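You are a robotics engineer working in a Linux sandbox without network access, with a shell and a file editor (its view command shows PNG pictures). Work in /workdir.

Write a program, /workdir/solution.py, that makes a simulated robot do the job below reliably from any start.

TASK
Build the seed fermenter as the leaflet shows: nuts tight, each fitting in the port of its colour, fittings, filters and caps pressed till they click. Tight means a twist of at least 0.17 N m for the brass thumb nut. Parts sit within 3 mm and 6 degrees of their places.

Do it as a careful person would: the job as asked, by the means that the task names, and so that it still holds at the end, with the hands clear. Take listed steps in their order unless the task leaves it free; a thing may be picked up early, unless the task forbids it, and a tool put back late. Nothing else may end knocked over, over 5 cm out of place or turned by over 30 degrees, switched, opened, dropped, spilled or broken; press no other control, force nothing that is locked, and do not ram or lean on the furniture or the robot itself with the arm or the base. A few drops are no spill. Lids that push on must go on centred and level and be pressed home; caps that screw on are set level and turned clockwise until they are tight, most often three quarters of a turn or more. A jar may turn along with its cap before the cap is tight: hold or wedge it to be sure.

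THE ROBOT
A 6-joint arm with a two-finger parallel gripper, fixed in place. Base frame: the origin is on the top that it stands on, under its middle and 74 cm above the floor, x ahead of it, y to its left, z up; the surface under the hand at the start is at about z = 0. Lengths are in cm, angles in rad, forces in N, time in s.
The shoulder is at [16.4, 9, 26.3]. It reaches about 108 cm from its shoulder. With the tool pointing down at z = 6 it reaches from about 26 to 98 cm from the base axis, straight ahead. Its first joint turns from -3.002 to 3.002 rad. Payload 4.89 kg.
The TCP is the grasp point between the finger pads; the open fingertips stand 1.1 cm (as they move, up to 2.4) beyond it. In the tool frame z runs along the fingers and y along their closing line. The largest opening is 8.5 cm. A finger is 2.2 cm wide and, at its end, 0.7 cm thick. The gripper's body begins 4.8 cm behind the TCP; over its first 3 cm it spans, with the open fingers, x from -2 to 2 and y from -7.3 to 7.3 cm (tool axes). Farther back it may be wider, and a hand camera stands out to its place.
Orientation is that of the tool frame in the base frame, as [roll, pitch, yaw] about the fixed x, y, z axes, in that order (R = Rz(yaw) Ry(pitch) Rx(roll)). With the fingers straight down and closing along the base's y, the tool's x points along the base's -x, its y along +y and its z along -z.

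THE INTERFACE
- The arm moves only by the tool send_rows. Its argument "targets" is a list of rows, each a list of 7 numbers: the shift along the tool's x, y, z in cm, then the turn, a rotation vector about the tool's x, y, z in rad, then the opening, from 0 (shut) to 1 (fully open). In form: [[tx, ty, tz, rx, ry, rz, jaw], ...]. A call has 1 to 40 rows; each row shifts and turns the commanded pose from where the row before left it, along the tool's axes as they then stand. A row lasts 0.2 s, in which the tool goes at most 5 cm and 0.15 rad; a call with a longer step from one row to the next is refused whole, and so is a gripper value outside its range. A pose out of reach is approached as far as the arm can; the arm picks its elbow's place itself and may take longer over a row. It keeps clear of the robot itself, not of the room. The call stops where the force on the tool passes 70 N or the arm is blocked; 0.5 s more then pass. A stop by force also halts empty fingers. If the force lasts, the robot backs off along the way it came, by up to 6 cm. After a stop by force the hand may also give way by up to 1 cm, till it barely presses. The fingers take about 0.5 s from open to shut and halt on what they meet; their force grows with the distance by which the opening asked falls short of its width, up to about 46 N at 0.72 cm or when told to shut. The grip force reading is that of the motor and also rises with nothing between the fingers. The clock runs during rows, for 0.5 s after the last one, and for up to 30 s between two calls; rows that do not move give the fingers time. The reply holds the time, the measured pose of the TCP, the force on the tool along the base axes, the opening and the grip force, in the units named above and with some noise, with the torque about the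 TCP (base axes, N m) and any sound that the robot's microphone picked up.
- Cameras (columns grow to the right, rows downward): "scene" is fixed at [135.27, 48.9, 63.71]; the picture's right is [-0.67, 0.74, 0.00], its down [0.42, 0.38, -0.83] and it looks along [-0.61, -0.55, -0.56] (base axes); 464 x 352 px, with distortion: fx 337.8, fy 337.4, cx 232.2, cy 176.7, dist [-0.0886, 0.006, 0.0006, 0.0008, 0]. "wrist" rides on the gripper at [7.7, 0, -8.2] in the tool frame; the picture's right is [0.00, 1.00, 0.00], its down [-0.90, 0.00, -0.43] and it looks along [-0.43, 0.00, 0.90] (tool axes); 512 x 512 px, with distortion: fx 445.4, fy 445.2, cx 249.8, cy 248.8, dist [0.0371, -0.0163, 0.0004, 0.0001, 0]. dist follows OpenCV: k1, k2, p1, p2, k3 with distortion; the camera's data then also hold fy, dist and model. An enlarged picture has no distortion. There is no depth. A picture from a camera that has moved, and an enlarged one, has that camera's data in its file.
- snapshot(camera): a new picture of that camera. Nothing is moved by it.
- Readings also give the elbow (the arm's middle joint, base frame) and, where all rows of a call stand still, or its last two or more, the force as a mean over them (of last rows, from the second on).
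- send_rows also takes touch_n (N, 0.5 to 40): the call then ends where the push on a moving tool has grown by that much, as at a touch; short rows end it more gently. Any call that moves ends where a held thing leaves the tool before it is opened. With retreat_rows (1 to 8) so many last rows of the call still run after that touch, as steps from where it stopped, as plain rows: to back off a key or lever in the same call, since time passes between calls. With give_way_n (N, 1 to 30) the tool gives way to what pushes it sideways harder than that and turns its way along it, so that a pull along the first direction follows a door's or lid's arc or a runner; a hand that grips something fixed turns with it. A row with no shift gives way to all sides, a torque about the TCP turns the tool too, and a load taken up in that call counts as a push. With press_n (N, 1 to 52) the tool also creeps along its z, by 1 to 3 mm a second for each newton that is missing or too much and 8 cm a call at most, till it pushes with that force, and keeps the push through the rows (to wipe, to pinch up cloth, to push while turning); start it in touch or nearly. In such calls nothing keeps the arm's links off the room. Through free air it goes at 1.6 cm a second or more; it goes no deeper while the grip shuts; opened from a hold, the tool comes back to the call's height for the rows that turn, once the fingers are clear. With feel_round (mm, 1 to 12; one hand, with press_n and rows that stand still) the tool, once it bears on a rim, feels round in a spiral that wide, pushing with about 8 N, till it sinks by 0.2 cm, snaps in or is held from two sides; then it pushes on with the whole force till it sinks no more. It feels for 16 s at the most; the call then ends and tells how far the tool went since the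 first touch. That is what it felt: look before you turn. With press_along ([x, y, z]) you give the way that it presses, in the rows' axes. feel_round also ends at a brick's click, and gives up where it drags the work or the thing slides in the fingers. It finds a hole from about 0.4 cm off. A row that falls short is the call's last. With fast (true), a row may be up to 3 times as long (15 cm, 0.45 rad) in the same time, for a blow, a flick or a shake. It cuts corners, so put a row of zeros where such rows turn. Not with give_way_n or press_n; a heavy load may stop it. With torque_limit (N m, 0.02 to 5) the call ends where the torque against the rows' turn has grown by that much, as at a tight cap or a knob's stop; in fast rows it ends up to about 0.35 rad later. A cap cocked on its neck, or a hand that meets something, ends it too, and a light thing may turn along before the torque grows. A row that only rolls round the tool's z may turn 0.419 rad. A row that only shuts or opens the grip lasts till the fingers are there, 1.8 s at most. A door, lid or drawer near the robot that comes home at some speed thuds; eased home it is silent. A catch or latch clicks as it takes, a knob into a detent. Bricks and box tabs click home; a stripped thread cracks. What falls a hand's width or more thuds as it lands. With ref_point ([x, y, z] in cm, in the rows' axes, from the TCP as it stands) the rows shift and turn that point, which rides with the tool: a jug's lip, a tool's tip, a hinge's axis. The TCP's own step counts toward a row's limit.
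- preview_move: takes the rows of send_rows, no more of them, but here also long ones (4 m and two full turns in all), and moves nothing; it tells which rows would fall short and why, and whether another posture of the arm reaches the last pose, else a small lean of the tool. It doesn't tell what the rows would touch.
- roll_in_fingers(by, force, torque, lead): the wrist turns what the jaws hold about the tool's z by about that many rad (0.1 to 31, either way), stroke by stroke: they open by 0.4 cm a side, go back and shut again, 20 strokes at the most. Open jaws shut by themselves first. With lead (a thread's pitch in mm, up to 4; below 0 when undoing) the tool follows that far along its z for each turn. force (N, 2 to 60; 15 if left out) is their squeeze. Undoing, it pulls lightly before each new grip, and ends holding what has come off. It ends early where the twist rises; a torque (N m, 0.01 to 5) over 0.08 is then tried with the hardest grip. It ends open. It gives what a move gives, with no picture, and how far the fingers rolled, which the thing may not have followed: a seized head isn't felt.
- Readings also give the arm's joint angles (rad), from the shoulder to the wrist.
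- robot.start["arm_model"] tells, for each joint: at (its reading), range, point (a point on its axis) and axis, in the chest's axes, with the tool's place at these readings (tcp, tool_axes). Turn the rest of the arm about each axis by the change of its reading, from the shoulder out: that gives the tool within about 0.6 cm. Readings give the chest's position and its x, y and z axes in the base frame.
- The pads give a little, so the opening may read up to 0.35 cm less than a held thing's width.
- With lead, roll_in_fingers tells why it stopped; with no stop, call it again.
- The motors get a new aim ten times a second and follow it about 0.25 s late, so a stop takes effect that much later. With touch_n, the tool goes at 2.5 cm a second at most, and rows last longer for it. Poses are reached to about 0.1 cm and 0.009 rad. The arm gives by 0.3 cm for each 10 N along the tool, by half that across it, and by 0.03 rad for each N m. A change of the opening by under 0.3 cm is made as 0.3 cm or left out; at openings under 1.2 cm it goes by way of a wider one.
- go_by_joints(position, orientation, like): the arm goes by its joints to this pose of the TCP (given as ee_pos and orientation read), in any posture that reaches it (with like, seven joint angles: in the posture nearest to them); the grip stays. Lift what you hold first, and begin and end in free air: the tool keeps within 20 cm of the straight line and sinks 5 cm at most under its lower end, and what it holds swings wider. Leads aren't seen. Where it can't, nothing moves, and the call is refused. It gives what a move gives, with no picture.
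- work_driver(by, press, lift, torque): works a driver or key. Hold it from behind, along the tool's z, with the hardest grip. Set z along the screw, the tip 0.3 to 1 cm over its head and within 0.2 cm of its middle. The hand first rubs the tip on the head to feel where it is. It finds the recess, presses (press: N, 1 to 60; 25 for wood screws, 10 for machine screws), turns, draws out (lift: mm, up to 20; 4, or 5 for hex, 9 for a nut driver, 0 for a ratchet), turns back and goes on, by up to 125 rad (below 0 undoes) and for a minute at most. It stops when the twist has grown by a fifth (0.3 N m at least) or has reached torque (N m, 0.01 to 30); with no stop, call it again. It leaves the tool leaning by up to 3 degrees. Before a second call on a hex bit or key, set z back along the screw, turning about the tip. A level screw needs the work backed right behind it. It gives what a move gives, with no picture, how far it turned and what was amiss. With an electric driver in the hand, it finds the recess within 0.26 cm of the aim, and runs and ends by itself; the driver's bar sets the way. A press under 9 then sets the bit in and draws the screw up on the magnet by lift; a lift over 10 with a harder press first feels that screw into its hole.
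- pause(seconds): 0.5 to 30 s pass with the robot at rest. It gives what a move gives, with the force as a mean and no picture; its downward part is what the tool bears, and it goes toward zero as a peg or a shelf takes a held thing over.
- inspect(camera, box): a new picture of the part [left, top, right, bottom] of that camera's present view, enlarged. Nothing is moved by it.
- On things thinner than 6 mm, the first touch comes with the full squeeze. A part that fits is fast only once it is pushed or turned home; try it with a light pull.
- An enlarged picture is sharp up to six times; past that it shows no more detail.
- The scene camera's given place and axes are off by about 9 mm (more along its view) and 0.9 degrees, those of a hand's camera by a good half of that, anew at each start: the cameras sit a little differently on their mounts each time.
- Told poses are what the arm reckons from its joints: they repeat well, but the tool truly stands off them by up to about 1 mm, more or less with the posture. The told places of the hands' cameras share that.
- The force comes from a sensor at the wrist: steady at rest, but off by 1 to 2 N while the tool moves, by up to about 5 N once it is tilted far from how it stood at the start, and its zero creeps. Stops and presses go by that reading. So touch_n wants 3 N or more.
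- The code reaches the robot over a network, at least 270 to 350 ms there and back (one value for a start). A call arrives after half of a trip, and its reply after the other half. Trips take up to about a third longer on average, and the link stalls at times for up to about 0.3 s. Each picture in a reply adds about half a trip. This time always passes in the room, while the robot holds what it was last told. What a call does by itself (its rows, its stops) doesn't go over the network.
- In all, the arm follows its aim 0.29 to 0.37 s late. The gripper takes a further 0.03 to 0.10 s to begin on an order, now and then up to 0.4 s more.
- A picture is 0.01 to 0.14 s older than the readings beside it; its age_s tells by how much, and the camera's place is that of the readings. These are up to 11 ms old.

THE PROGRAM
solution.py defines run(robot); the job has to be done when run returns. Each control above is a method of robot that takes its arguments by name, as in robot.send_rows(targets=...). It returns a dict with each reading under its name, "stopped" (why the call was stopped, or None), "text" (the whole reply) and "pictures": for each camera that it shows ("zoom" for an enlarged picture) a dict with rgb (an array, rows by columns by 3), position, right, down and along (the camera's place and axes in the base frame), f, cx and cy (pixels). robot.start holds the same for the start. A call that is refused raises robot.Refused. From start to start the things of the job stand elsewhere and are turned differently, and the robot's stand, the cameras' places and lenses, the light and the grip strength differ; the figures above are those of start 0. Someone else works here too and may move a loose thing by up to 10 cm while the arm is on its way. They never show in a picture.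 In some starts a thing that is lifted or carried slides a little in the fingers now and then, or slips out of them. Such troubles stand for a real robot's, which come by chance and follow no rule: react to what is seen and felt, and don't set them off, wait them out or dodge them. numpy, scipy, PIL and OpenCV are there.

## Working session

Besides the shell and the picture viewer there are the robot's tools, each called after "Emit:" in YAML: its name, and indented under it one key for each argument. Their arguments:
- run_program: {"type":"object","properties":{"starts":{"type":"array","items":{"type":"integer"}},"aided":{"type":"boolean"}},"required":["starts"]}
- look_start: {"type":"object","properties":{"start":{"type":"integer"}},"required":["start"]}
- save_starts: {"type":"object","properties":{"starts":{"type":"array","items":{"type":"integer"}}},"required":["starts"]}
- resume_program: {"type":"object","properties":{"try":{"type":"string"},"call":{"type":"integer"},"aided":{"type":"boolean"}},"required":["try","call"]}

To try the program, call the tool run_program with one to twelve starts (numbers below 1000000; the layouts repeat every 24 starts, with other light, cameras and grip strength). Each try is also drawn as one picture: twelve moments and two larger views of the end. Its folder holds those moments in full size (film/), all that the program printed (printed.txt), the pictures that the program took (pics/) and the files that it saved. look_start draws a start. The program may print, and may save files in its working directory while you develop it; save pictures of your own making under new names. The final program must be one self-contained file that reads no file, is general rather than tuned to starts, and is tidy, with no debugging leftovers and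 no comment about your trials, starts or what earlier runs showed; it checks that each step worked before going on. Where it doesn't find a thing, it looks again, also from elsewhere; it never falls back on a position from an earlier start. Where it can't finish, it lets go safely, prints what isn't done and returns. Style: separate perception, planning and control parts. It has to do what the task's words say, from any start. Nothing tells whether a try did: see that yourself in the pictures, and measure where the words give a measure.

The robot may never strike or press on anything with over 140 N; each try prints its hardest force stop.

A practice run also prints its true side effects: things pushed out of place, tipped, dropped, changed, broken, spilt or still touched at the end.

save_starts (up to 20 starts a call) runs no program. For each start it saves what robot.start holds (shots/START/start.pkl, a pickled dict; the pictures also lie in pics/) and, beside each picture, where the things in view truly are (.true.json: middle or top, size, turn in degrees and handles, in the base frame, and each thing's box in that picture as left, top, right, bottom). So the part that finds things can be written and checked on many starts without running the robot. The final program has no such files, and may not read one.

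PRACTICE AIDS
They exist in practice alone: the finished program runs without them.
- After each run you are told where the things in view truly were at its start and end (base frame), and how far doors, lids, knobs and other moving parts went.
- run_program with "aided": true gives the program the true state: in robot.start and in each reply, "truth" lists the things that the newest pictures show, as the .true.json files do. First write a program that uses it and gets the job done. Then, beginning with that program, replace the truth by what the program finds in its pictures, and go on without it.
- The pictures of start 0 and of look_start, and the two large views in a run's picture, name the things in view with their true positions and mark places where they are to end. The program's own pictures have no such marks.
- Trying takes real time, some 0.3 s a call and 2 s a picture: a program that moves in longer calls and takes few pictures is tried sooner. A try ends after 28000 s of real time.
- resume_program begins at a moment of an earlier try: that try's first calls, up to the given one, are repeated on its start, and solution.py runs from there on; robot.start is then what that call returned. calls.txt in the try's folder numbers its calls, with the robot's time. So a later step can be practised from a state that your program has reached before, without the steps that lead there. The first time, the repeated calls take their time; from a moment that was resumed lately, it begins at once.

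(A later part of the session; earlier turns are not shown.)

```bash
cd /workdir && cat src/p5_job.py
```

```text
# ------------------------------------------------------------------------------------------------
# Finding and following the things
# ------------------------------------------------------------------------------------------------

STATIONS = [((73, -1), 0.0, 0.3), ((99, 0), 0.0, 0.3), ((52, -1), 0.0, 0.25), ((48, -20), -1.57, 0.2),
            ((45, 8), -1.57, 0.1), ((80, 10), -1.57, 0.1), ((104, 8), 0.0, 0.4), ((104, -10), 0.0, 0.4),
            ((72, -12), -1.57, 0.3), ((32, 0), 3.14, 0.2), ((60, 6), 1.57, 0.2)]
CALIBRATION_VIEWS = [(PLATE, 24, 2.7, 0.1), (PLATE, 34, 1.5, 0.3), (PLATE, 24, 0.0, 0.5), (PLATE, 36, 0.0, 0.1),
                     (PLATE, 24, -1.5, 0.4), (PLATE, 32, -2.7, 0.1),
                     (VESSEL, 32, -2.1, 0.44), (VESSEL, 36, 0.0, 0.44), (VESSEL, 32, 2.1, 0.44)]


class Workshop:
    """Keeps track of where the things are, and takes the hand to them."""

    def __init__(self, robot):
        self.arm = Arm(robot)
        self.eye = Eye(robot.start['pictures']['wrist'], self.arm)
        self.things = [Thing(kind) for kind in (*ALL_PARTS, RACK)]
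        self.planner = Planner(Linkage(robot.start), self.things)
        self.load = None

    @property
    def base(self):
        """The part by which the fermenter is best seen."""
        return self.thing(PLATE if self.thing(PLATE).mounted else VESSEL)

    def thing(self, kind):
        return next(thing for thing in self.things if thing.kind is kind)

    def near(self, thing, reach=12):
        """The other things that may hide this one."""
        return [other for other in self.things if other is not thing and other.pose is not None
                and norm((other.pose - thing.pose)[:2, 3]) < reach + other.kind.radius]

    def travel(self, goal):
        """Goes to the pose by a clear way; if the arm does not get there, it comes back."""
        arm, way = self.arm, [self.arm.pose]
        for _ in range(3):
            path = self.planner.route(arm.pose, goal, arm.opening, self.load)
            stopped = arm.follow(path)
            self.check_grip()
            if stopped:
                raise Trouble(f'the arm was stopped on its way: {stopped}')
            if norm((arm.pose - goal)[:3, 3]) < 0.5 and norm(turn_between(arm.pose, goal)) < 0.03:
                return
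            way += path[:np.argmin([norm(pose - arm.pose) for pose in path])]
        arm.follow(way[::-1])
        raise Trouble('the arm does not get there')

    def face(self, point, distance, yaw, slant):
        self.travel(self.planner.viewpoint(point, distance, yaw, slant, self.arm.opening, self.load))

    def look_at(self, thing, margin=0.8):
        kind = thing.kind
        size = kind.reach if thing.leans else np.hypot(kind.radius, (kind.top - max(kind.bottom, 0)) / 3)
        return self.eye.look(thing.middle, size + margin)

    def identify(self, kind, position):
        """Looks closely at the place. Returns a thing of this kind as it best fits there, and how well it does."""
        thing = Thing(kind, upright(position))
        view, others = self.look_at(thing, 1.0 + 0.25 * kind.radius), self.near(thing)
        span, slack = 0.6 + 0.25 * kind.radius, max(0.12 * kind.radius, 0.3)
        spread = (3, 3, slack, 0.003, 0.003, 0.3 * bool(kind.period))
        fits = [self.eye.fit(kind.shape, upright(position, yaw), [view], spread, (span, span, 0, 0, 0, 0.2), others)
                for yaw in ((0, 0.35, 0.7) if kind is PLATE else (0,))]
        pose, quality = max(fits, key=lambda fit: fit[1])
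        if kind.period:
            pose = self.eye.orient(kind, pose, view, others)
            pose, quality = self.eye.fit(kind.shape, pose, [view], spread, (0.3, 0.3, slack, 0, 0, 0.05), others,
                                         widths=slack * np.array([0.2, 0.13, 0.08, 0.05]))
        thing.pose = self.eye.stood_up(pose, view, position[2])
        return thing, quality * min(self.eye.colour_share(view, pose, kind.patch, kind.colour, others) / 0.45, 1)

    def is_explained(self, view, point):
        """Whether the top of a thing that is already known lies on the line of sight through the point."""
        eye = self.eye.camera(view)[:3, 3]
        for thing in self.things:
            if thing.pose is not None and thing.kind is not RACK:
                face = apply(thing.pose, thing.kind.patch[2] * UP)
                if norm(eye + (point - eye) * (face - eye)[2] / (point - eye)[2] - face) < 0.85 * thing.kind.radius + 0.3:
                    return True
        return False

    def rack_slots(self):
        """The places where a fitting may hang: in line with the two probes, whose colours are unmistakable."""
        rack, first, second = (self.thing(kind).pose for kind in (RACK, ACIDITY_PROBE, OXYGEN_PROBE))
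        if rack is not None:
            return [apply(rack, (step * RACK_PITCH, 0, RACK_TOP)) for step in range(-3, 4)]
        if first is None or second is None:
            return []
        along = unit((second - first)[:3, 3])
        return [first[:3, 3] + step * RACK_PITCH * along for step in sorted(range(-5, 7), key=lambda step: abs(step - 2))]

    def note_rack(self):
        """Notes where the rack stands, from the fittings that hang in it."""
        hanging = np.array([thing.pose[:2, 3] for thing in self.things if thing.kind.rest])
        along = np.linalg.svd(hanging - hanging.mean(0))[2][0]
        self.thing(RACK).pose = upright((*hanging.mean(0), self.eye.bench), np.arctan2(along[1], along[0]))
        for thing in self.things:
            thing.slot = thing.pose if thing.kind.rest else None

    def stations(self, wanted):
        """Places to look at, with the yaw and slant of the view: the bench all over, and the rack once it turns up."""
        seen = 0
        for (x, y), yaw, slant in STATIONS:
            yield (x, y, 0.0), yaw, slant
            hanging = [thing.pose[:3, 3] for thing in wanted if thing.kind.rest and thing.pose is not None]
            if len(hanging) > seen and any(thing.kind.rest and thing.pose is None for thing in wanted):
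                seen = len(hanging)
                yield np.mean(hanging, 0), -1.57, 0.2

    def survey(self, wanted):
        """Looks over the bench, from one place after another, till the wanted things are found."""
        feet = {thing: thing.pose[2, 3] if thing.mounted else self.eye.bench + thing.kind.rest for thing in wanted}
        guesses = {thing: [] for thing in wanted}
        for thing in wanted:
            thing.pose = None
        for point, yaw, slant in self.stations(wanted):
            self.face(np.array(point), 46 - 0.6 * point[2], yaw, slant)
            view = self.eye.look()
            self.eye.note_bench(view)
            for thing in wanted:
                if thing.pose is None:
                    guesses[thing] += self.search_view(view, thing, feet[thing])
            if all(thing.pose is not None for thing in wanted):
                return
        for thing in wanted:
            if thing.pose is None and guesses[thing]:
                thing.pose = max(guesses[thing], key=lambda guess: guess[0])[1]
        if any(thing.pose is None for thing in wanted):
            raise Lost('not found: ' + ', '.join(thing.kind.name for thing in wanted if thing.pose is None))

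    def search_view(self, view, thing, foot):
        """Gives the thing its pose if the view surely shows it. Returns the less sure finds as (quality, pose)."""
        kind, eye, guesses = thing.kind, self.eye, []
        places = [place for place in self.rack_slots()
                  if kind.rest and eye.colour_share(view, upright(place), kind.patch, kind.colour) > 0.15]
        if not kind.rest or kind in (ACIDITY_PROBE, OXYGEN_PROBE) or self.thing(RACK).pose is not None:
            places += eye.spot(view, kind, foot)
        places = [place for place in places if eye.sees(view, place, kind.radius)
                  and not self.is_explained(view, place + kind.patch[2] * UP)]
        for place in places[:3]:
            found, quality = self.identify(kind, place)
            if quality > GOOD_FIT and not self.is_explained(view, apply(found.pose, kind.patch[2] * UP)):
                guesses.append((quality, found.pose))
                if quality > SURE_FIT or kind is VESSEL:
                    thing.pose = found.pose
                    break
        return guesses

    def landing(self, view, ray, kind):
        """Where the heart of a part that is seen along this ray would be, lying on the bench or on a known thing."""
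        eye, above = self.eye.camera(view)[:3, 3], min(kind.radius, 1.2)
        balls = beads(eye, eye + ray * (self.eye.bench + above - eye[2]) / min(ray[2], -0.1), above, 150)
        for thing in self.things:
            if thing.pose is not None and thing.kind.radius > 3:
                balls = balls[:np.argmax(np.r_[thing.gaps(balls) < 0, True]) + 1]
        return balls[-1, :3]

    def settled(self, kind, pose):
        """The pose, set straight if it is that of a part standing on the bench or hanging in the rack."""
        foot = self.eye.bench + kind.rest
        if Thing(kind, pose).leans or abs(pose[2, 3] - foot) > 0.5:
            return pose
        return upright((*pose[:2, 3], foot), yaw_of(pose))

    def examine(self, kind, pose, view):
        """Looks from two more sides at what the view shows in this pose. Returns its true pose, if it is of this kind."""
        eye, shape, others = self.eye, kind.whole or kind.shape, self.near(Thing(kind, pose))
        views, poses = [view], [pose]
        along = np.arctan2(pose[1, 2], pose[0, 2])

        def refit(pose, widths):
            lean = 0.1 if Thing(kind, pose).leans else 0.01
            return eye.fit(shape, pose, views, (1, 1, 1, lean, lean, 0.1), None, others, widths=widths)

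        def worth(pose):
            return eye.evidence(shape, pose, views, others) * (1 if Thing(kind, pose).leans else 1.1)

        for yaw in (along + 0.3, along + np.pi - 0.3) if abs(pose[2, 2]) < 0.7 else (2.1, -2.1):
            heart = apply(poses[0], kind.heart)
            self.face(heart, 22 + kind.reach, yaw, 0.7)
            views.insert(0, eye.look(heart, kind.reach + 1.5))
            poses = [eye.fit(shape, pose, views, (1, 1, 2, 0.03, 0.03, 0.1), (0, 0, 2.5 / len(views), 0, 0, 0), others,
                             eye.sight_axes(views[1], heart), heart, (0.15, 0.1, 0.06, 0.04))[0] for pose in poses[:4]]
            poses += eye.attitudes(kind, apply(max(poses, key=worth), kind.heart), views[0], others)[:4]
            poses.sort(key=lambda pose: -eye.evidence(shape, pose, views[:1], others))
        pose = max((refit(pose, (0.2, 0.1, 0.06, 0.04))[0] for pose in poses), key=worth)
        if kind is PLATE:
            pose = eye.orient(kind, pose, view, others)
        pose, quality = refit(pose, (0.06, 0.04, 0.03))
        return self.settled(kind, pose) if quality > GOOD_FIT + 0.05 else None

    def hunt(self, thing):
        """Looks over the bench, from the thing's last place outward, for a loose thing that may lie any way up."""
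        eye, kind, tried = self.eye, thing.kind, []
        if thing.pose is not None:
            thing.pose, thing.last_seen = None, thing.middle[:2]
        known = [other for other in self.things if other.pose is not None]
        stations = sorted([(thing.last_seen, 0.0, 0.2)] + STATIONS, key=lambda station: norm(station[0] - thing.last_seen))
        for place, yaw, slant in stations:
            self.face(np.r_[place, 0], 46, yaw, slant)
            view, finds = eye.look(), []
            eye.note_bench(view)
            points = [self.landing(view, ray, kind) for ray in eye.strays(view, kind, known)]
            points = [point for point in points if self.planner.is_on_bench(point) and eye.sees(view, point, kind.radius)
                      and sum(norm(point - other) < 1.5 for other in tried) < 2]
            for point in points[:2]:
                tried.append(point)
                close, others = eye.look(point, kind.reach + 1.5), self.near(Thing(kind, frame(point)))
                pose = eye.attitudes(kind, point, close, others)[0]
                worth = eye.evidence(kind.whole or kind.shape, pose, [close], others)
                finds.append((worth, pose, close))
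                if worth > 30:
                    break
            for worth, pose, close in sorted(finds, key=lambda find: -find[0]):
                if worth > 8 and thing.pose is None:
                    thing.pose = self.examine(kind, pose, close)
            if thing.pose is not None:
                return
        raise Lost(f'the {kind.name} is not found')

    def find_again(self, thing):
        """Looks for a thing that is not where it was; if it is mounted, all the fermenter has gone with it."""
        if not thing.mounted:
            return self.hunt(thing)
        poses, change = {rider: rider.pose for rider in self.things if rider.mounted}, np.eye(4)
        for rider in poses.keys() - {thing}:
            rider.pose = None
        try:
            self.survey([thing])
            change = levelled(thing.pose) @ inverse(levelled(poses[thing]))
        finally:
            for rider, pose in poses.items():
                rider.pose = change @ pose

    def calibrate(self):
        """Finds the two large parts, and from their sight and a touch how the camera sits on the hand.

        Returns the port of each fitting.
        """
        plate, vessel = self.thing(PLATE), self.thing(VESSEL)
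        self.survey([vessel, plate])
        views = {PLATE: [], VESSEL: []}
        for kind, distance, yaw, slant in CALIBRATION_VIEWS:
            self.face(self.thing(kind).middle, distance, yaw, slant)
            views[kind].append(self.look_at(self.thing(kind), 1.5))
        self.eye.calibrate([(plate, views[PLATE])])
        vessel.pose = self.eye.key(VESSEL, vessel.pose, views[VESSEL])
        (plate.pose, vessel.pose), quality = self.eye.calibrate([(plate, views[PLATE]), (vessel, views[VESSEL])])
        if quality < GOOD_FIT:
            raise Trouble('the camera could not be calibrated')
        ports = self.read_ports(views[PLATE])
        error = self.touch_top(vessel, SPINDLE_TOP)
        self.arm.shift(2 * UP)
        self.arm.grip(FULL_OPENING)
        if abs(error) > 0.45:
            raise Trouble('the spindle is not felt where it is seen')
        self.eye.mount[2, 3] -= error
        plate.pose, vessel.pose = moved(plate.pose, error * UP), moved(vessel.pose, error * UP)
        self.eye.bench = (plate.pose[2, 3] + vessel.pose[2, 3]) / 2
        return ports

    def touch_top(self, thing, height):
        """Sets the shut fingers on the thing's top, at this height on its axis. Returns how much higher they found it."""
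        arm = self.arm
        arm.grip(0)
        pose = self.planner.stance(apply(thing.pose, (height + fingertip(0)) * UP), 0, [thing], arm.roll)
        self.travel(moved(pose, 1.5 * UP))
        arm.settle(moved(pose, 0.5 * UP))
        arm.follow([moved(pose, -0.6 * UP)], 0.1, touch_n=3)
        return (arm.pose - pose)[2, 3]

    def read_ports(self, views):
        """The port of each fitting, by the colours round the ports."""
        plate = self.thing(PLATE)
        shares = [[sum(self.eye.colour_share(view, plate.pose @ frame((x, y, 0)), (0.8, 1.17, PLATE_THICKNESS), kind.colour)
                       for view in views) for x, y in PORTS] for kind in PORT_FITTINGS]
        return {PORT_FITTINGS[row]: PORTS[column] for row, column in zip(*linear_sum_assignment(shares, maximize=True))}

    def remeasure(self, thing, views, span=0.0, height=0.1, lean=0.0):
        """Fits a thing anew: to the newest view alone, which must show it, and then to all."""
        kind, others = thing.kind, self.near(thing)
        lean = 0.03 if thing.leans else lean
        spread = (2, 2, height, lean, lean, 0.2 * bool(kind.period or thing.leans))
        pose, quality = self.eye.fit(thing.shape, thing.pose, views[-1:], spread,
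                                     (span, span, 0, 0, 0, 0.1) if span else None, others)
        if quality < GOOD_FIT:
            raise Missing(thing)
        if len(views) > 1:
            pose, _ = self.eye.fit(thing.shape, pose, views, spread, None, others)
        change = levelled(pose) @ inverse(levelled(thing.pose))
        for other in self.things:
            if thing.mounted and other.mounted:
                other.pose = change @ other.pose
        thing.pose = pose

    def gauge(self, thing, seat, view):
        """The pose on its seat, at any height, that best fits the part; None if the view does not show it there."""
        kind, others = thing.kind, self.near(thing)
        play = 0.05 + 0.01 * kind.radius ** 2
        spread = (play, play, 0.5, 0.02, 0.02, 0.2 * bool(kind.period))
        start = self.eye.orient(kind, seat.pose, view, others) if 0 < kind.period < 6 else seat.pose
        fits = [self.eye.fit(kind.shape, start @ frame(height * UP), [view], spread, (0.1, 0.1, 0.15, 0, 0, 0.05), others)
                for height in np.arange(-0.25, min(seat.entry, 1.3), 0.25)]
        fits = [(pose, quality) for pose, quality in fits if seat.height(pose) > -0.45 and quality > GOOD_FIT]
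        return max(fits, key=lambda fit: fit[1])[0] if fits else None

    def sits_down(self, thing, seat, allowance):
        """Whether a part that was put on its seat stands within the allowance of it; looks from other sides if in doubt."""
        found = None
        for yaw in (None, 0.0, 2.1, -2.1):
            thing.pose = seat.pose @ frame(min(allowance, 0.6) * UP)
            if yaw is not None:
                self.face(thing.middle, 22, yaw, 0.45)
            pose = self.gauge(thing, seat, self.look_at(thing, 1.0))
            if pose is not None:
                found = thing.pose = pose
                if seat.height(pose) + thing.kind.radius * norm(lean_of(pose)) < allowance:
                    return True
        if found is None:
            raise Missing(thing)
        thing.pose = found
        return False

    def is_on_seat(self, thing, seat):
        """Whether a thing that left the fingers close over its seat has landed on it."""
        let_go_at = thing.pose
        if let_go_at is None or norm((let_go_at - seat.pose)[:2, 3]) > 1.5:
            return False
        try:
            thing.mounted = self.sits_down(thing, seat, max(min(seat.entry, 1.5) - 0.2, 0.3))
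        except Missing:
            thing.pose = let_go_at
        return thing.mounted

    def check_grip(self):
        """Raises Missing if the fingers have lost their load."""
        if self.load and self.arm.opening < self.load[0].kind.width - 0.6:
            (thing, held), self.load = self.load, None
            thing.pose = self.arm.pose @ held
            raise Missing(thing)

    def measure_load(self):
        """Fits the held thing, which may have slid or turned in the fingers. Tells whether the picture shows it."""
        self.check_grip()
        thing, held = self.load
        kind, thing.pose = thing.kind, self.arm.pose @ held
        view = self.eye.look(apply(thing.pose, (kind.bottom + kind.top) / 2 * UP),
                             np.hypot(kind.radius, (kind.top - kind.bottom) / 3) + 0.6)
        pose, quality = self.eye.fit_held(kind, view, held)
        if quality > GOOD_FIT:
            thing.pose, self.load = pose, (thing, inverse(view.tool) @ pose)
        return quality > GOOD_FIT
```

```bash
cd /workdir && cat src/p6_build.py; cat src/devtail.py
```

```text
# ------------------------------------------------------------------------------------------------
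# The job
# ------------------------------------------------------------------------------------------------

NUT_TORQUE = 0.25
SEATED = 0.3
ATTEMPTS = 6


class Builder:
    """Puts the parts in their places, in the leaflet's order."""

    def __init__(self, robot):
        self.shop = Workshop(robot)
        self.arm, self.eye, self.planner = self.shop.arm, self.shop.eye, self.shop.planner
        self.rest_pose = self.arm.pose
        self.ports = self.spare = None
        self.astray = []

    def steps(self):
        """The leaflet, as (what is done, the part, its seat)."""
        thing = self.shop.thing
        vessel, plate = thing(VESSEL), thing(PLATE)

        def on(holder, height, entry, x=0.0, y=0.0):
            return Seat(holder, frame((x, y, height)), entry)

        nuts = [(nut, on(vessel, NUT_SEAT, STUD_TOP - NUT_SEAT, *stud))
                for nut, stud in zip([other for other in self.shop.things if other.kind is NUT], STUDS)]
        return [
            *[(self.thread_on, thing(kind), on(vessel, COLLAR + height, SPINDLE_TOP - COLLAR - height))
              for kind, height in ((TURBINE, 0), (SLEEVE, 2.4), (IMPELLER, 4.4))],
            (self.click_in, thing(SPINDLE_CAP), on(vessel, COLLAR + 6.8, 0.8)),
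            (self.lay_on, thing(SEAL), on(vessel, RIM - 0.6, 0.6)),
            (self.lay_on, plate, on(vessel, POST_TOP, STUD_TOP - POST_TOP)),
            *[(self.set_nut, *nut) for nut in nuts],
            *[(self.run_down, *nut) for nut in nuts],
            *[(self.tighten, *nut) for nut in 2 * nuts[::-1]],
            *[(self.click_in, thing(kind), on(plate, PLATE_THICKNESS, -kind.bottom, *self.ports[kind]))
              for kind in PORT_FITTINGS],
            (self.click_in, thing(CONDENSER), on(plate, BOSS_TOP, 1.2)),
            *[(self.click_in, thing(kind), on(thing(holder), holder.top - 0.9, 0.9))
              for kind, holder in ((SAMPLE_CAP, SAMPLE_PIPE), (INLET_FILTER, SPARGER), (EXHAUST_FILTER, CONDENSER))]]

    # Taking a part to its seat

    def choose_grasp(self, part, seat):
        """The tool's pose in the part's frame that suits both ends best. Turns the seat to match.

        A part that cannot be taken as it lies is first stood up, or drawn to where there is room for that.
        """
        for _ in range(6):
            choice = self.planner.grasp(part, seat.pose, self.hand_heights(part, seat), self.arm.roll)
            if choice:
                seat.local = seat.local @ upright((0, 0, 0), choice[1])
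                return choice[0]
            if part.kind.wall or not self.stand_up(part):
                self.drag(part)
            if not part.hangs:
                self.astray.append(part)
                self.recover()
        raise Trouble(f'the {part.kind.name} does not stay upright')

    @staticmethod
    def hand_heights(part, seat):
        """The heights over its seat that the hand takes a part through."""
        lowest = 0.0 if seat.entry < 3 or part.kind.rest else max(seat.entry - 3.8, 0)
        return lowest, lowest + 1.5, seat.entry + HOVER

    def stand_up(self, part):
        """Turns a fallen part upright, or part of the way: a fitting into its slot, any other on a free place.

        Tells whether there was a way to do so.
        """
        choice = self.planner.upturn(part, self.eye.bench)
        if choice:
            self.pick(part, choice[0])
            self.spare = choice[1]
            self.set_down()
        return bool(choice)

    def drag(self, part):
        arm, choice = self.arm, None if part.hangs else self.planner.drag(part)
        if choice is None:
            raise Missing(part, 'cannot be reached')
        pose, shift = choice
        arm.grip(0)
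        self.shop.travel(moved(pose, 2 * UP))
        arm.settle(moved(pose, 0.7 * UP))
        arm.follow([moved(pose, -0.6 * UP)], 0.15, touch_n=3)
        arm.follow([moved(arm.pose, -0.12 * UP), moved(arm.pose, shift - 0.12 * UP)], 0.4, touch_n=12)
        arm.shift(2 * UP, 1.0)

    def pick(self, part, grasp):
        shop, arm, kind = self.shop, self.arm, part.kind
        arm.grip(kind.width + 2 * PLAY)
        over = part.highest - pad_corners(part.pose @ grasp, kind.width)[:, 2].min() + 0.6
        shop.travel(moved(part.pose @ grasp, APPROACH * UP))
        views = [shop.look_at(part, 1.2)]
        shop.remeasure(part, views, 1.0)
        arm.settle(moved(part.pose @ grasp, min(over, APPROACH - 1) * UP))
        if arm.follow([part.pose @ grasp], 0.4, touch_n=6):
            raise Missing(part)
        views.append(shop.look_at(part, 0.5))
        shop.remeasure(part, views, 0.3, 0.3)
        arm.grip(0)
        if abs(arm.opening - kind.width + 0.15) > 0.4:
            raise Missing(part)
        held, pose = inverse(views[-1].tool) @ part.pose, arm.pose
        held[1, 3] = inverse(grasp)[1, 3]
        shop.load, self.spare = (part, held), part.pose
        stopped = arm.shift(2.5 * UP, 0.5, touch_n=12)
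        shop.check_grip()
        if stopped:
            arm.follow([pose], 0.5, touch_n=20)
            shop.load = None
            raise Missing(part, 'does not come up')
        if part.hangs:
            arm.shift((-1 - kind.bottom) * UP, 1.0)
        shop.measure_load()

    def set_down(self):
        """Sets the load down at its spare place, in the rack or where it can lie."""
        shop, (part, held) = self.shop, self.shop.load
        self.spare = self.planner.resting_place(part, held, self.spare, self.eye.bench)
        if Thing(part.kind, self.spare).hangs:
            slot = Seat(Thing(RACK, self.spare), np.eye(4), -part.kind.bottom)
            shop.travel(self.tool_over(slot, slot.entry + HOVER))
            self.line_up(slot)
            self.insert(slot, 0.3)
        else:
            shop.travel(moved(self.spare @ inverse(held), HOVER * UP))
            shop.measure_load()
            self.arm.settle(moved(self.spare @ inverse(shop.load[1]), UP))
        self.arm.follow([moved(self.spare @ inverse(shop.load[1]), -0.4 * UP)], 0.2, touch_n=4)
        self.let_go()
        part.pose = shop.settled(part.kind, part.pose)

    def tool_over(self, seat, height):
        """The tool's pose that holds the load this high over the seat."""
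        return seat.pose @ frame(height * UP) @ inverse(self.shop.load[1])

    def load_height(self, seat):
        self.shop.check_grip()
        return seat.height(self.arm.pose @ self.shop.load[1])

    def line_up(self, seat):
        """Brings the load just over the seat, till a picture shows the two in line."""
        part = self.shop.load[0]
        for _ in range(3):
            self.arm.settle(self.tool_over(seat, seat.entry + 0.6))
            if not self.shop.measure_load():
                raise Trouble(f'the {part.kind.name} is not seen in the hand')
            error = inverse(seat.pose) @ part.pose
            if norm(apply(error, part.kind.bottom * UP)[:2]) < 0.07 and norm(lean_of(error)) < 0.012:
                break

    def check_hold(self, seat, grasp):
        """Raises Trouble if the load has turned in the fingers so that the hand no longer has room at the seat."""
        part, held = self.shop.load
        if norm(turn_between(np.eye(4), grasp @ held)) > 0.1 and self.planner.room_over(
                self.tool_over(seat, 0), self.hand_heights(part, seat), part.kind.width + 0.8, (part,)) < 0:
            raise Trouble(f'the {part.kind.name} has turned in the fingers')

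    def fetch(self, part, seat):
        """Picks the part up and lines it up over its seat. The plate would hide the vessel, which is seen first."""
        shop = self.shop
        if part.kind is PLATE:
            shop.face(shop.base.middle, 30, 0.0, 0.3)
            shop.remeasure(shop.base, [shop.look_at(shop.base)], 1.0)
        grasp = self.choose_grasp(part, seat)
        self.pick(part, grasp)
        self.check_hold(seat, grasp)
        shop.travel(self.tool_over(seat, seat.entry + HOVER))
        shop.measure_load()
        self.check_hold(seat, grasp)
        if part.kind is not PLATE:
            mouth = apply(seat.pose, (seat.entry + part.kind.bottom - 1) * UP)
            is_bare = not any(thing.mounted and thing.kind.rest for thing in shop.things)
            lean = 0.02 * (shop.base.kind is PLATE and is_bare)
            shop.remeasure(shop.base, [self.eye.look(mouth, 3), self.eye.look()], 1.0, 0.1, lean)
        self.line_up(seat)

    def lower(self, seat, height, touch=6):
        """Lowers the load to this height over the seat, or till it touches. Returns the height that it got to."""
        now = self.load_height(seat)
        is_over = now > seat.entry + 0.3
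        goal = self.tool_over(seat, height) if is_over else moved(self.arm.pose, (height - now) * seat.pose[:3, 2])
        self.arm.follow([goal], 0.2 if now - height < 3.2 else 0.4, touch_n=touch)
        return self.load_height(seat)

    def insert(self, seat, height, most=12):
        """Lowers the load to this height over the seat.

        Where it catches, the hand yields, then feels for the hole, and then pushes, with this force at most.
        """
        arm, caught_at, tries = self.arm, np.inf, 0
        arm.clicked = False
        for _ in range(7):
            now = self.load_height(seat)
            if now > height + 0.2 and not arm.clicked:
                now = self.lower(seat, height)
            if now < height + 0.2 or arm.clicked:
                return
            caught_at, tries = now, 0 if now < caught_at - 0.3 else tries + 1
            if tries > 3:
                break
            if tries % 2:
                arm.feel_in()
            else:
                arm.press(most if tries else 12, min(now - height - 0.15, 0.3))
        arm.shift((seat.entry + 1 - self.load_height(seat)) * UP, 1.0)
        raise Trouble(f'the {self.shop.load[0].kind.name} does not go into its place')

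    def let_go(self):
        part, held = self.shop.load
        self.shop.load, part.pose = None, self.arm.pose @ held
        self.arm.grip(part.kind.width + 0.8)
        self.arm.shift(APPROACH * UP, 1.5)

    def check_seated(self, part, seat, allowance=SEATED):
        part.mounted = False
        part.mounted = self.shop.sits_down(part, seat, allowance)
        if not part.mounted:
            raise Trouble(f'the {part.kind.name} does not sit down')

    # The kinds of step

    def thread_on(self, part, seat):
        """Takes a part down the spindle as far as the hand goes into the vessel, and lets it slide home."""
        if not part.mounted:
            self.fetch(part, seat)
            self.insert(seat, seat.entry - 0.8)
            stack = [self.shop.thing(kind) for kind in (TURBINE, SLEEVE, IMPELLER)]
            heights = np.arange(self.load_height(seat) - 0.2, 0, -0.2)
            clear = [self.planner.room_over(self.tool_over(seat, height), [0], part.kind.width + 0.8, stack) > 0.3
                     for height in heights] + [False]
            if clear[0]:
                self.lower(seat, heights[np.argmin(clear) - 1], 8)
            self.let_go()
        self.check_seated(part, seat)

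    def lay_on(self, part, seat):
        if not part.mounted:
            self.fetch(part, seat)
            if seat.entry > 1:
                self.insert(seat, seat.entry - 0.8)
            self.lower(seat, -0.2, 5)
            self.let_go()
        self.check_seated(part, seat)

    def click_in(self, part, seat):
        """Presses a part home: in the grip as far as that holds, and then from above."""
        arm = self.arm
        if not part.mounted:
            self.fetch(part, seat)
            if seat.entry > 3:
                self.insert(seat, seat.entry - 0.8)
            self.insert(seat, 0.25, 26)
            arm.press(26)
            self.let_go()
            self.check_seated(part, seat, SEATED if arm.clicked else 2 * SEATED)
        if not arm.clicked:
            self.press_from_above(part)
            self.check_seated(part, seat)
        if not arm.clicked:
            raise Trouble(f'the {part.kind.name} does not click')

    def press_from_above(self, part):
        self.shop.touch_top(part, part.kind.top)
        self.arm.press(52)
        self.arm.shift(2 * UP)
        self.arm.grip(part.kind.width + 0.8)

    def set_nut(self, nut, seat):
        if not nut.mounted:
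            self.fetch(nut, seat)
            self.insert(seat, 0.6)
            self.let_go()
        self.check_seated(nut, seat, 0.8)

    def spin(self, nut, seat, strokes):
        """Turns the nut by so many long strokes with a light grip, or till it resists."""
        arm, shop = self.arm, self.shop
        if not nut.mounted:
            self.set_nut(nut, seat)
        arm.grip(NUT.width + 0.9)
        shop.travel(self.planner.stance(nut.middle + APPROACH * UP, arm.opening, [nut], -WRIST_SWING))
        shop.remeasure(shop.base, [self.eye.look()], 0.5, 0.1, 0.02)
        arm.twist(-WRIST_SWING - arm.roll)
        place = apply(seat.pose, seat.height(nut.pose) * UP + holding(NUT, 0, 0, 0)[:3, 3])
        pose = frame(place, heading(yaw_of(arm.pose @ frame(axes=DOWNWARD))))
        arm.settle(moved(pose, 1.6 * UP))
        if arm.follow([pose], 0.4, touch_n=6):
            raise Trouble('the fingers do not get round a nut')
        for _ in range(strokes):
            arm.grip(NUT.width - 0.2)
            resisted = arm.twist(2 * WRIST_SWING, THREAD_PITCH, torque_limit=0.08)
            arm.grip(NUT.width + 0.9)
            if resisted:
                return
            arm.twist(-WRIST_SWING - arm.roll)

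    def run_down(self, nut, seat):
        """Brings a nut down to just over the plate, which one nut alone would tip."""
        for _ in range(2):
            self.spin(nut, seat, round((seat.height(nut.pose) - 0.12) / THREAD_PITCH))
            self.arm.shift(APPROACH * UP)
            self.check_seated(nut, seat, 0.8)
            if seat.height(nut.pose) < SEATED:
                break

    def tighten(self, nut, seat):
        self.spin(nut, seat, 6)
        is_tight = any(self.arm.tighten(NUT_TORQUE) for _ in range(3))
        self.arm.shift(APPROACH * UP)
        self.check_seated(nut, seat, 0.8)
        if not is_tight or seat.height(nut.pose) > SEATED:
            raise Trouble('a nut does not get tight')

    # Going through the job

    def free_hand(self):
        """Lifts the hand clear, and puts what it holds back where it was taken from."""
        shop, arm = self.shop, self.arm
        shop.check_grip()
        if shop.load:
            arm.shift(max(3, 1.5 - shop.load[0].kind.bottom) * UP, 1.0)
            self.set_down()
        else:
            arm.grip(min(max(arm.opening, 1.5) + 0.8, FULL_OPENING))
            arm.shift(APPROACH * UP, 1.5)

    def recover(self, part=None, seat=None):
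        """Frees the hand, and looks again for whatever has gone astray: first on its seat, if it was let go there."""
        self.free_hand()
        while self.astray:
            self.arm.grip(FULL_OPENING)
            if self.astray[0] is not part:
                self.shop.find_again(self.astray[0])
            elif not self.shop.is_on_seat(part, seat):
                self.shop.find_again(part)
                part.mounted = seat.holds(part.pose)
            self.astray.pop(0)

    def attempt(self, action, *arguments):
        for number in range(1, ATTEMPTS + 1):
            try:
                if number > 1:
                    self.recover(*arguments)
                return action(*arguments)
            except Trouble as trouble:
                if isinstance(trouble, Lost) or number == ATTEMPTS:
                    raise
                if isinstance(trouble, Missing) and trouble.thing not in self.astray:
                    self.astray.append(trouble.thing)

    def prepare(self):
        """Calibrates the camera, reads the colours of the ports and finds all the parts."""
        self.arm.grip(FULL_OPENING)
        if self.ports is None:
            self.ports = self.shop.calibrate()
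            self.shop.thing(VESSEL).mounted = True
        self.shop.survey([thing for thing in self.shop.things if thing.pose is None and thing.kind is not RACK])
        self.shop.note_rack()

    def build(self):
        steps = None
        try:
            self.attempt(self.prepare)
            steps = self.steps()
            while steps:
                self.attempt(*steps[0])
                steps.pop(0)
            print('The fermenter is built.')
        except (Trouble, ArithmeticError, ValueError, cv2.error) as trouble:
            left = ', '.join(dict.fromkeys(part.kind.name for _, part, _ in steps)) if steps else 'all parts'
            print(f'Stopped, as {trouble}. Not done: {left}.')
        try:
            self.free_hand()
            self.shop.travel(moved(self.rest_pose, 5 * UP))
        except Trouble as trouble:
            print(f'The hand could not be taken clear: {trouble}.')


def run(robot):
    Builder(robot).build()


# ================= DEV ONLY =================
import pickle, time, json, os, glob, traceback
np.set_printoptions(suppress=True, linewidth=200, precision=3)
LOG = open('log.txt', 'a')
DEV = dict(calls=0, views=[], fits=[], t0=time.time(), job=None)
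CFG = json.load(open('/workdir/cfg.json'))
def log(*a): print(f"[{DEV['calls']}|{time.time() - DEV['t0']:.0f}]", *a, file=LOG, flush=True)
def p6(T): return np.r_[T[:3, 3], np.degrees(lean_of(T)[:2]), np.degrees(yaw_of(T))]
def d6(a, b): return np.r_[(b - a)[:3, 3], np.degrees(turn_between(a, b))]
def shape_name(s): return next((k.name for k in ALL_PARTS if s in (k.shape, k.whole)), '?')
class Spy:
    def __init__(s, robot): s.robot, s.start, s.Refused = robot, robot.start, robot.Refused
    def __getattr__(s, name):
        def call(**kw):
            r = getattr(s.robot, name)(**kw); DEV['calls'] += 1
            if r.get('truth'): DEV['truth'] = r['truth']; DEV.setdefault('all', {}).update({(t['name'], round(t['centre'][0] / 3), round(t['centre'][1] / 3)): t for t in r['truth'] if 'centre' in t})
            if name in ('inspect', 'snapshot') and 'heard' in r['text']: log('    heard in picture', r['text'].partition('heard')[2][:40])
            if name not in ('inspect', 'snapshot'):
                opts = {k: v for k, v in kw.items() if k not in ('targets', 'press_along')}
                rows = np.array(kw.get('targets', [[0] * 7]))
                extra = [l for l in r['text'].split('\n') if l.split(':')[0] not in ('t', 'ee_pos', 'orientation', 'force', 'ft_torque', 'opening', 'grip_force', 'joint angles', 'elbow', 'chest position', 'chest axes', 'mean force', "joints allow a turn about the tool's z of") and l.strip()]
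                if opts or extra or r['stopped'] or CFG.get('all') or abs(r['force'][2]) > 5:
                    log('   ', name, len(rows), rows[:, :3].sum(0), opts, '-> z %.2f' % r['ee_pos'][2], 'F', r.get('mean force', r['force']), 'T', r['ft_torque'], 'o', r['opening'], 'g', r['grip_force'], (r['stopped'] or '')[:70], [e for e in extra if not e.startswith("stopped") and "so far" not in e] or '')
            return r
        return call
def patch(cls, name):
    old = getattr(cls, name)
    def deco(f):
        setattr(cls, name, lambda *a, **k: f(old, *a, **k))
    return deco
@patch(Eye, 'look')
def _(old, s, *a, **k):
    v = old(s, *a, **k); v.n = DEV['calls']
    pickle.dump(dict(rgb=v.rgb, opening=v.opening, focal=v.focal, centre=v.centre, size=v.size, tool=v.tool, n=v.n, mount=s.mount, bench_colour=s.bench_colour, bench=s.bench), open('views.pkl', 'ab'))
    return v
@patch(Eye, 'fit')
def _(old, s, shape, pose, views, spread, spans=None, others=(), *a, **k):
    P, q = old(s, shape, pose, views, spread, spans, others, *a, **k)
    if not DEV.get('mute'): pickle.dump(dict(name=shape_name(shape), whole=any(k.whole is shape for k in ALL_PARTS), start=pose, pose=P, q=q, views=[v.n for v in views], others=[(o.kind.name, o.pose) for o in others], mount=s.mount), open('fits.pkl', 'ab'))
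    DEV.setdefault('qs', []).append(q)
    if not DEV.get('quiet') and not DEV.get('mute'): log('    fit', shape_name(shape), [v.n for v in views], 'q %.2f' % q, 'd', d6(pose, P), 'at', p6(P))
    return P, q
@patch(Workshop, 'identify')
def _(old, s, kind, position, *a):
    DEV['quiet'] = True; t, q = old(s, kind, position, *a); DEV['quiet'] = False
    d = [norm(np.array(x['centre'][:2]) - t.pose[:2, 3]) for x in DEV.get('all', {}).values() if kind.name in x['name']]
    log('  identify', kind.name, position[:2], '->', t.pose[:2, 3], 'q %.2f' % q, 'off %.1f' % min(d) if d else ''); return t, q
@patch(Eye, 'calibrate')
def _(old, s, *a):
    DEV['quiet'] = True; poses, q = old(s, *a); DEV['quiet'] = False
    log('  calibrate', d6(np.eye(4), inverse(MOUNT) @ s.mount), [p6(p) for p in poses], 'q %.2f' % q); return poses, q
@patch(Builder, 'choose_grasp')
def _(old, s, thing, *a):
    t = time.time(); r = old(s, thing, *a); T = thing.pose @ r
    log('  grasp', thing.kind.name, 'yaw %.0f tilt %.0f' % (np.degrees(np.arctan2(-T[0, 1], T[1, 1])), np.degrees(np.arccos(min(1, -T[2, 2])))), '%.1fs' % (time.time() - t)); return r
@patch(Workshop, 'gauge')
def _(old, s, thing, seat, view):
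    DEV['quiet'] = True; DEV['qs'] = []; r = old(s, thing, seat, view); DEV['quiet'] = False
    tr = [(t['centre'], t.get('foot_top_z'), t.get('tilt')) for t in DEV.get('truth', []) if thing.kind.name.split()[-1] in t['name'] and 'centre' in t and norm(np.array(t['centre'][:2]) - thing.pose[:2, 3]) < 1.5]
    log('  gauge', thing.kind.name, 'None' if r is None else '%.2f lean %.1f' % (seat.height(r), np.degrees(norm(lean_of(r)))), 'q', np.array(DEV['qs']).round(2), tr or ''); return r
def truth_of(kind):
    words = kind.name.split()
    return [(t['name'], t['centre'], t.get('tilt')) for t in DEV.get('truth', []) if 'centre' in t and all(w in t['name'] for w in words[-1:]) and (len(words) < 2 or words[-1] not in ('cap', 'filter', 'probe') or words[0] in t['name'])]
def tell(kind, pose): return 'None' if pose is None else '%s lean %.0f low %.2f' % (Thing(kind, pose).middle.round(1), np.degrees(norm(lean_of(pose))), Thing(kind, pose).lowest)
@patch(Eye, 'attitudes')
def _(old, s, kind, point, view, others):
    DEV['mute'] = True; t = time.time(); r = old(s, kind, point, view, others); DEV['mute'] = False
    log('  attitudes', view.n, point.round(1), tell(kind, r[0]), 'ev %.0f' % s.evidence(kind.whole or kind.shape, r[0], [view], others), '%.0fs' % (time.time() - t)); return r
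@patch(Workshop, 'examine')
def _(old, s, kind, *a):
    DEV['quiet'] = True; DEV['qs'] = []; r = old(s, kind, *a); DEV['quiet'] = False
    log('  EXAMINE', kind.name, tell(kind, r), 'q %.2f' % DEV['qs'][-1], truth_of(kind)); return r
@patch(Planner, 'upturn')
def _(old, s, thing, *a):
    r = old(s, thing, *a); tl = lambda T: round(np.degrees(np.arccos(min(1, -T[2, 2]))) * np.sign(T[2, 0] + 1e-9))
    log('  UPTURN', thing.kind.name, r and (tl(thing.pose @ r[0]), tl(r[1] @ r[0]), tell(thing.kind, r[1]))); return r
@patch(Planner, 'drag')
def _(old, s, thing):
    t = time.time(); r = old(s, thing); log('  DRAG', thing.kind.name, r and (r[0][:3, 3], r[0][:3, 2], r[1]), '%.0fs' % (time.time() - t)); return r
@patch(Workshop, 'measure_load')
def _(old, s):
    DEV['quiet'] = True; DEV['qs'] = []; before = s.load
    try: r = old(s)
    finally: DEV['quiet'] = False
    log('    in hand', before[0].kind.name, 'q %.2f>%.2f' % (DEV['qs'][0], max(DEV['qs'])), 'd', d6(before[1], s.load[1]).round(2)); return r
@patch(Builder, 'lower')
def _(old, s, seat, height, *a):
    r = old(s, seat, height, *a); log('  lower to %.2f got %.2f' % (height, r)); return r
@patch(Trouble, '__init__')
def _(old, s, *a): old(s, *a); log('!! TROUBLE', *a)
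class Halt(BaseException): pass
def checkpoint(job, tag):
    sh = job.shop
    st = dict(things=[{k: v for k, v in vars(t).items() if k != 'kind'} for t in sh.things], eye={k: v for k, v in vars(job.eye).items() if k not in ('robot', 'arm')},
              arm={k: v for k, v in vars(job.arm).items() if k not in ('robot', 'reply')}, ports={k.name: v for k, v in job.ports.items()},
              load=sh.load and (sh.things.index(sh.load[0]), sh.load[1]), start=DEV['start'], tag=tag, step=DEV.get('step', 0))
    pickle.dump(st, open('ck%04d.pkl' % DEV['calls'], 'wb')); log('== CHECKPOINT', tag, 'real %.0fs' % (time.time() - DEV['t0']), 't', job.arm.reply['t'])
@patch(Builder, 'attempt')
def _(old, s, action, *a):
    if not a: return None if DEV.get('state') else old(s, action)
    DEV['step'] = DEV.get('step', -1) + 1
    if DEV['step'] < DEV.get('state', {}).get('step', 0) or DEV['step'] in CFG.get('skip', []): return
    checkpoint(s, '%d %s %s' % (DEV['step'], action.__name__, a[0].kind.name))
    if CFG.get('stop') == DEV['step']: raise Halt()
    return old(s, action, *a)
@patch(Builder, '__init__')
def _(old, s, robot):
    st = DEV.get('state')
    if st: now, robot.start = robot.start, st['start']
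    old(s, robot); DEV['job'] = s
    if st:
        for t, d in zip(s.shop.things, st['things']): vars(t).update(d)
        vars(s.eye).update(st['eye']); s.arm.reply = now; vars(s.arm).update(st['arm'])
        s.ports = {k: st['ports'][k.name] for k in PORT_FITTINGS}
        s.shop.load = st['load'] and (s.shop.things[st['load'][0]], st['load'][1])
_run = run
def run(robot):
    robot = Spy(robot); DEV['start'] = robot.start
    for f in glob.glob('/workdir/shots/*/start.pkl'):
        n = f.split('/')[-2]
        if n in CFG and np.allclose(pickle.load(open(f, 'rb'))['pictures']['scene']['position'], robot.start['pictures']['scene']['position']): CFG.update(CFG[n])
    if robot.start['t'] > 0:
        run_no, call = CFG['resume']
        DEV['state'] = pickle.load(open('/workdir/runs/' + run_no + '/ck%04d.pkl' % call, 'rb')); DEV['start'] = DEV['state']['start']; DEV['calls'] = call
    try:
        if CFG.get('script'):
            job = Builder(robot); exec(open('/workdir/' + CFG['script']).read(), {**globals(), 'job': job, 'robot': robot})
        else: _run(robot)
    except Halt: log('halted')
    except Exception: log(''.join(l for l in traceback.format_exc().splitlines(True) if '^^' not in l and 'old' not in l)[-900:]); print('EXC')
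    log('TRUTH', [(t['name'], t.get('centre')) for t in DEV.get('truth', [])])
    log('END real %.0fs' % (time.time() - DEV['t0']))
```

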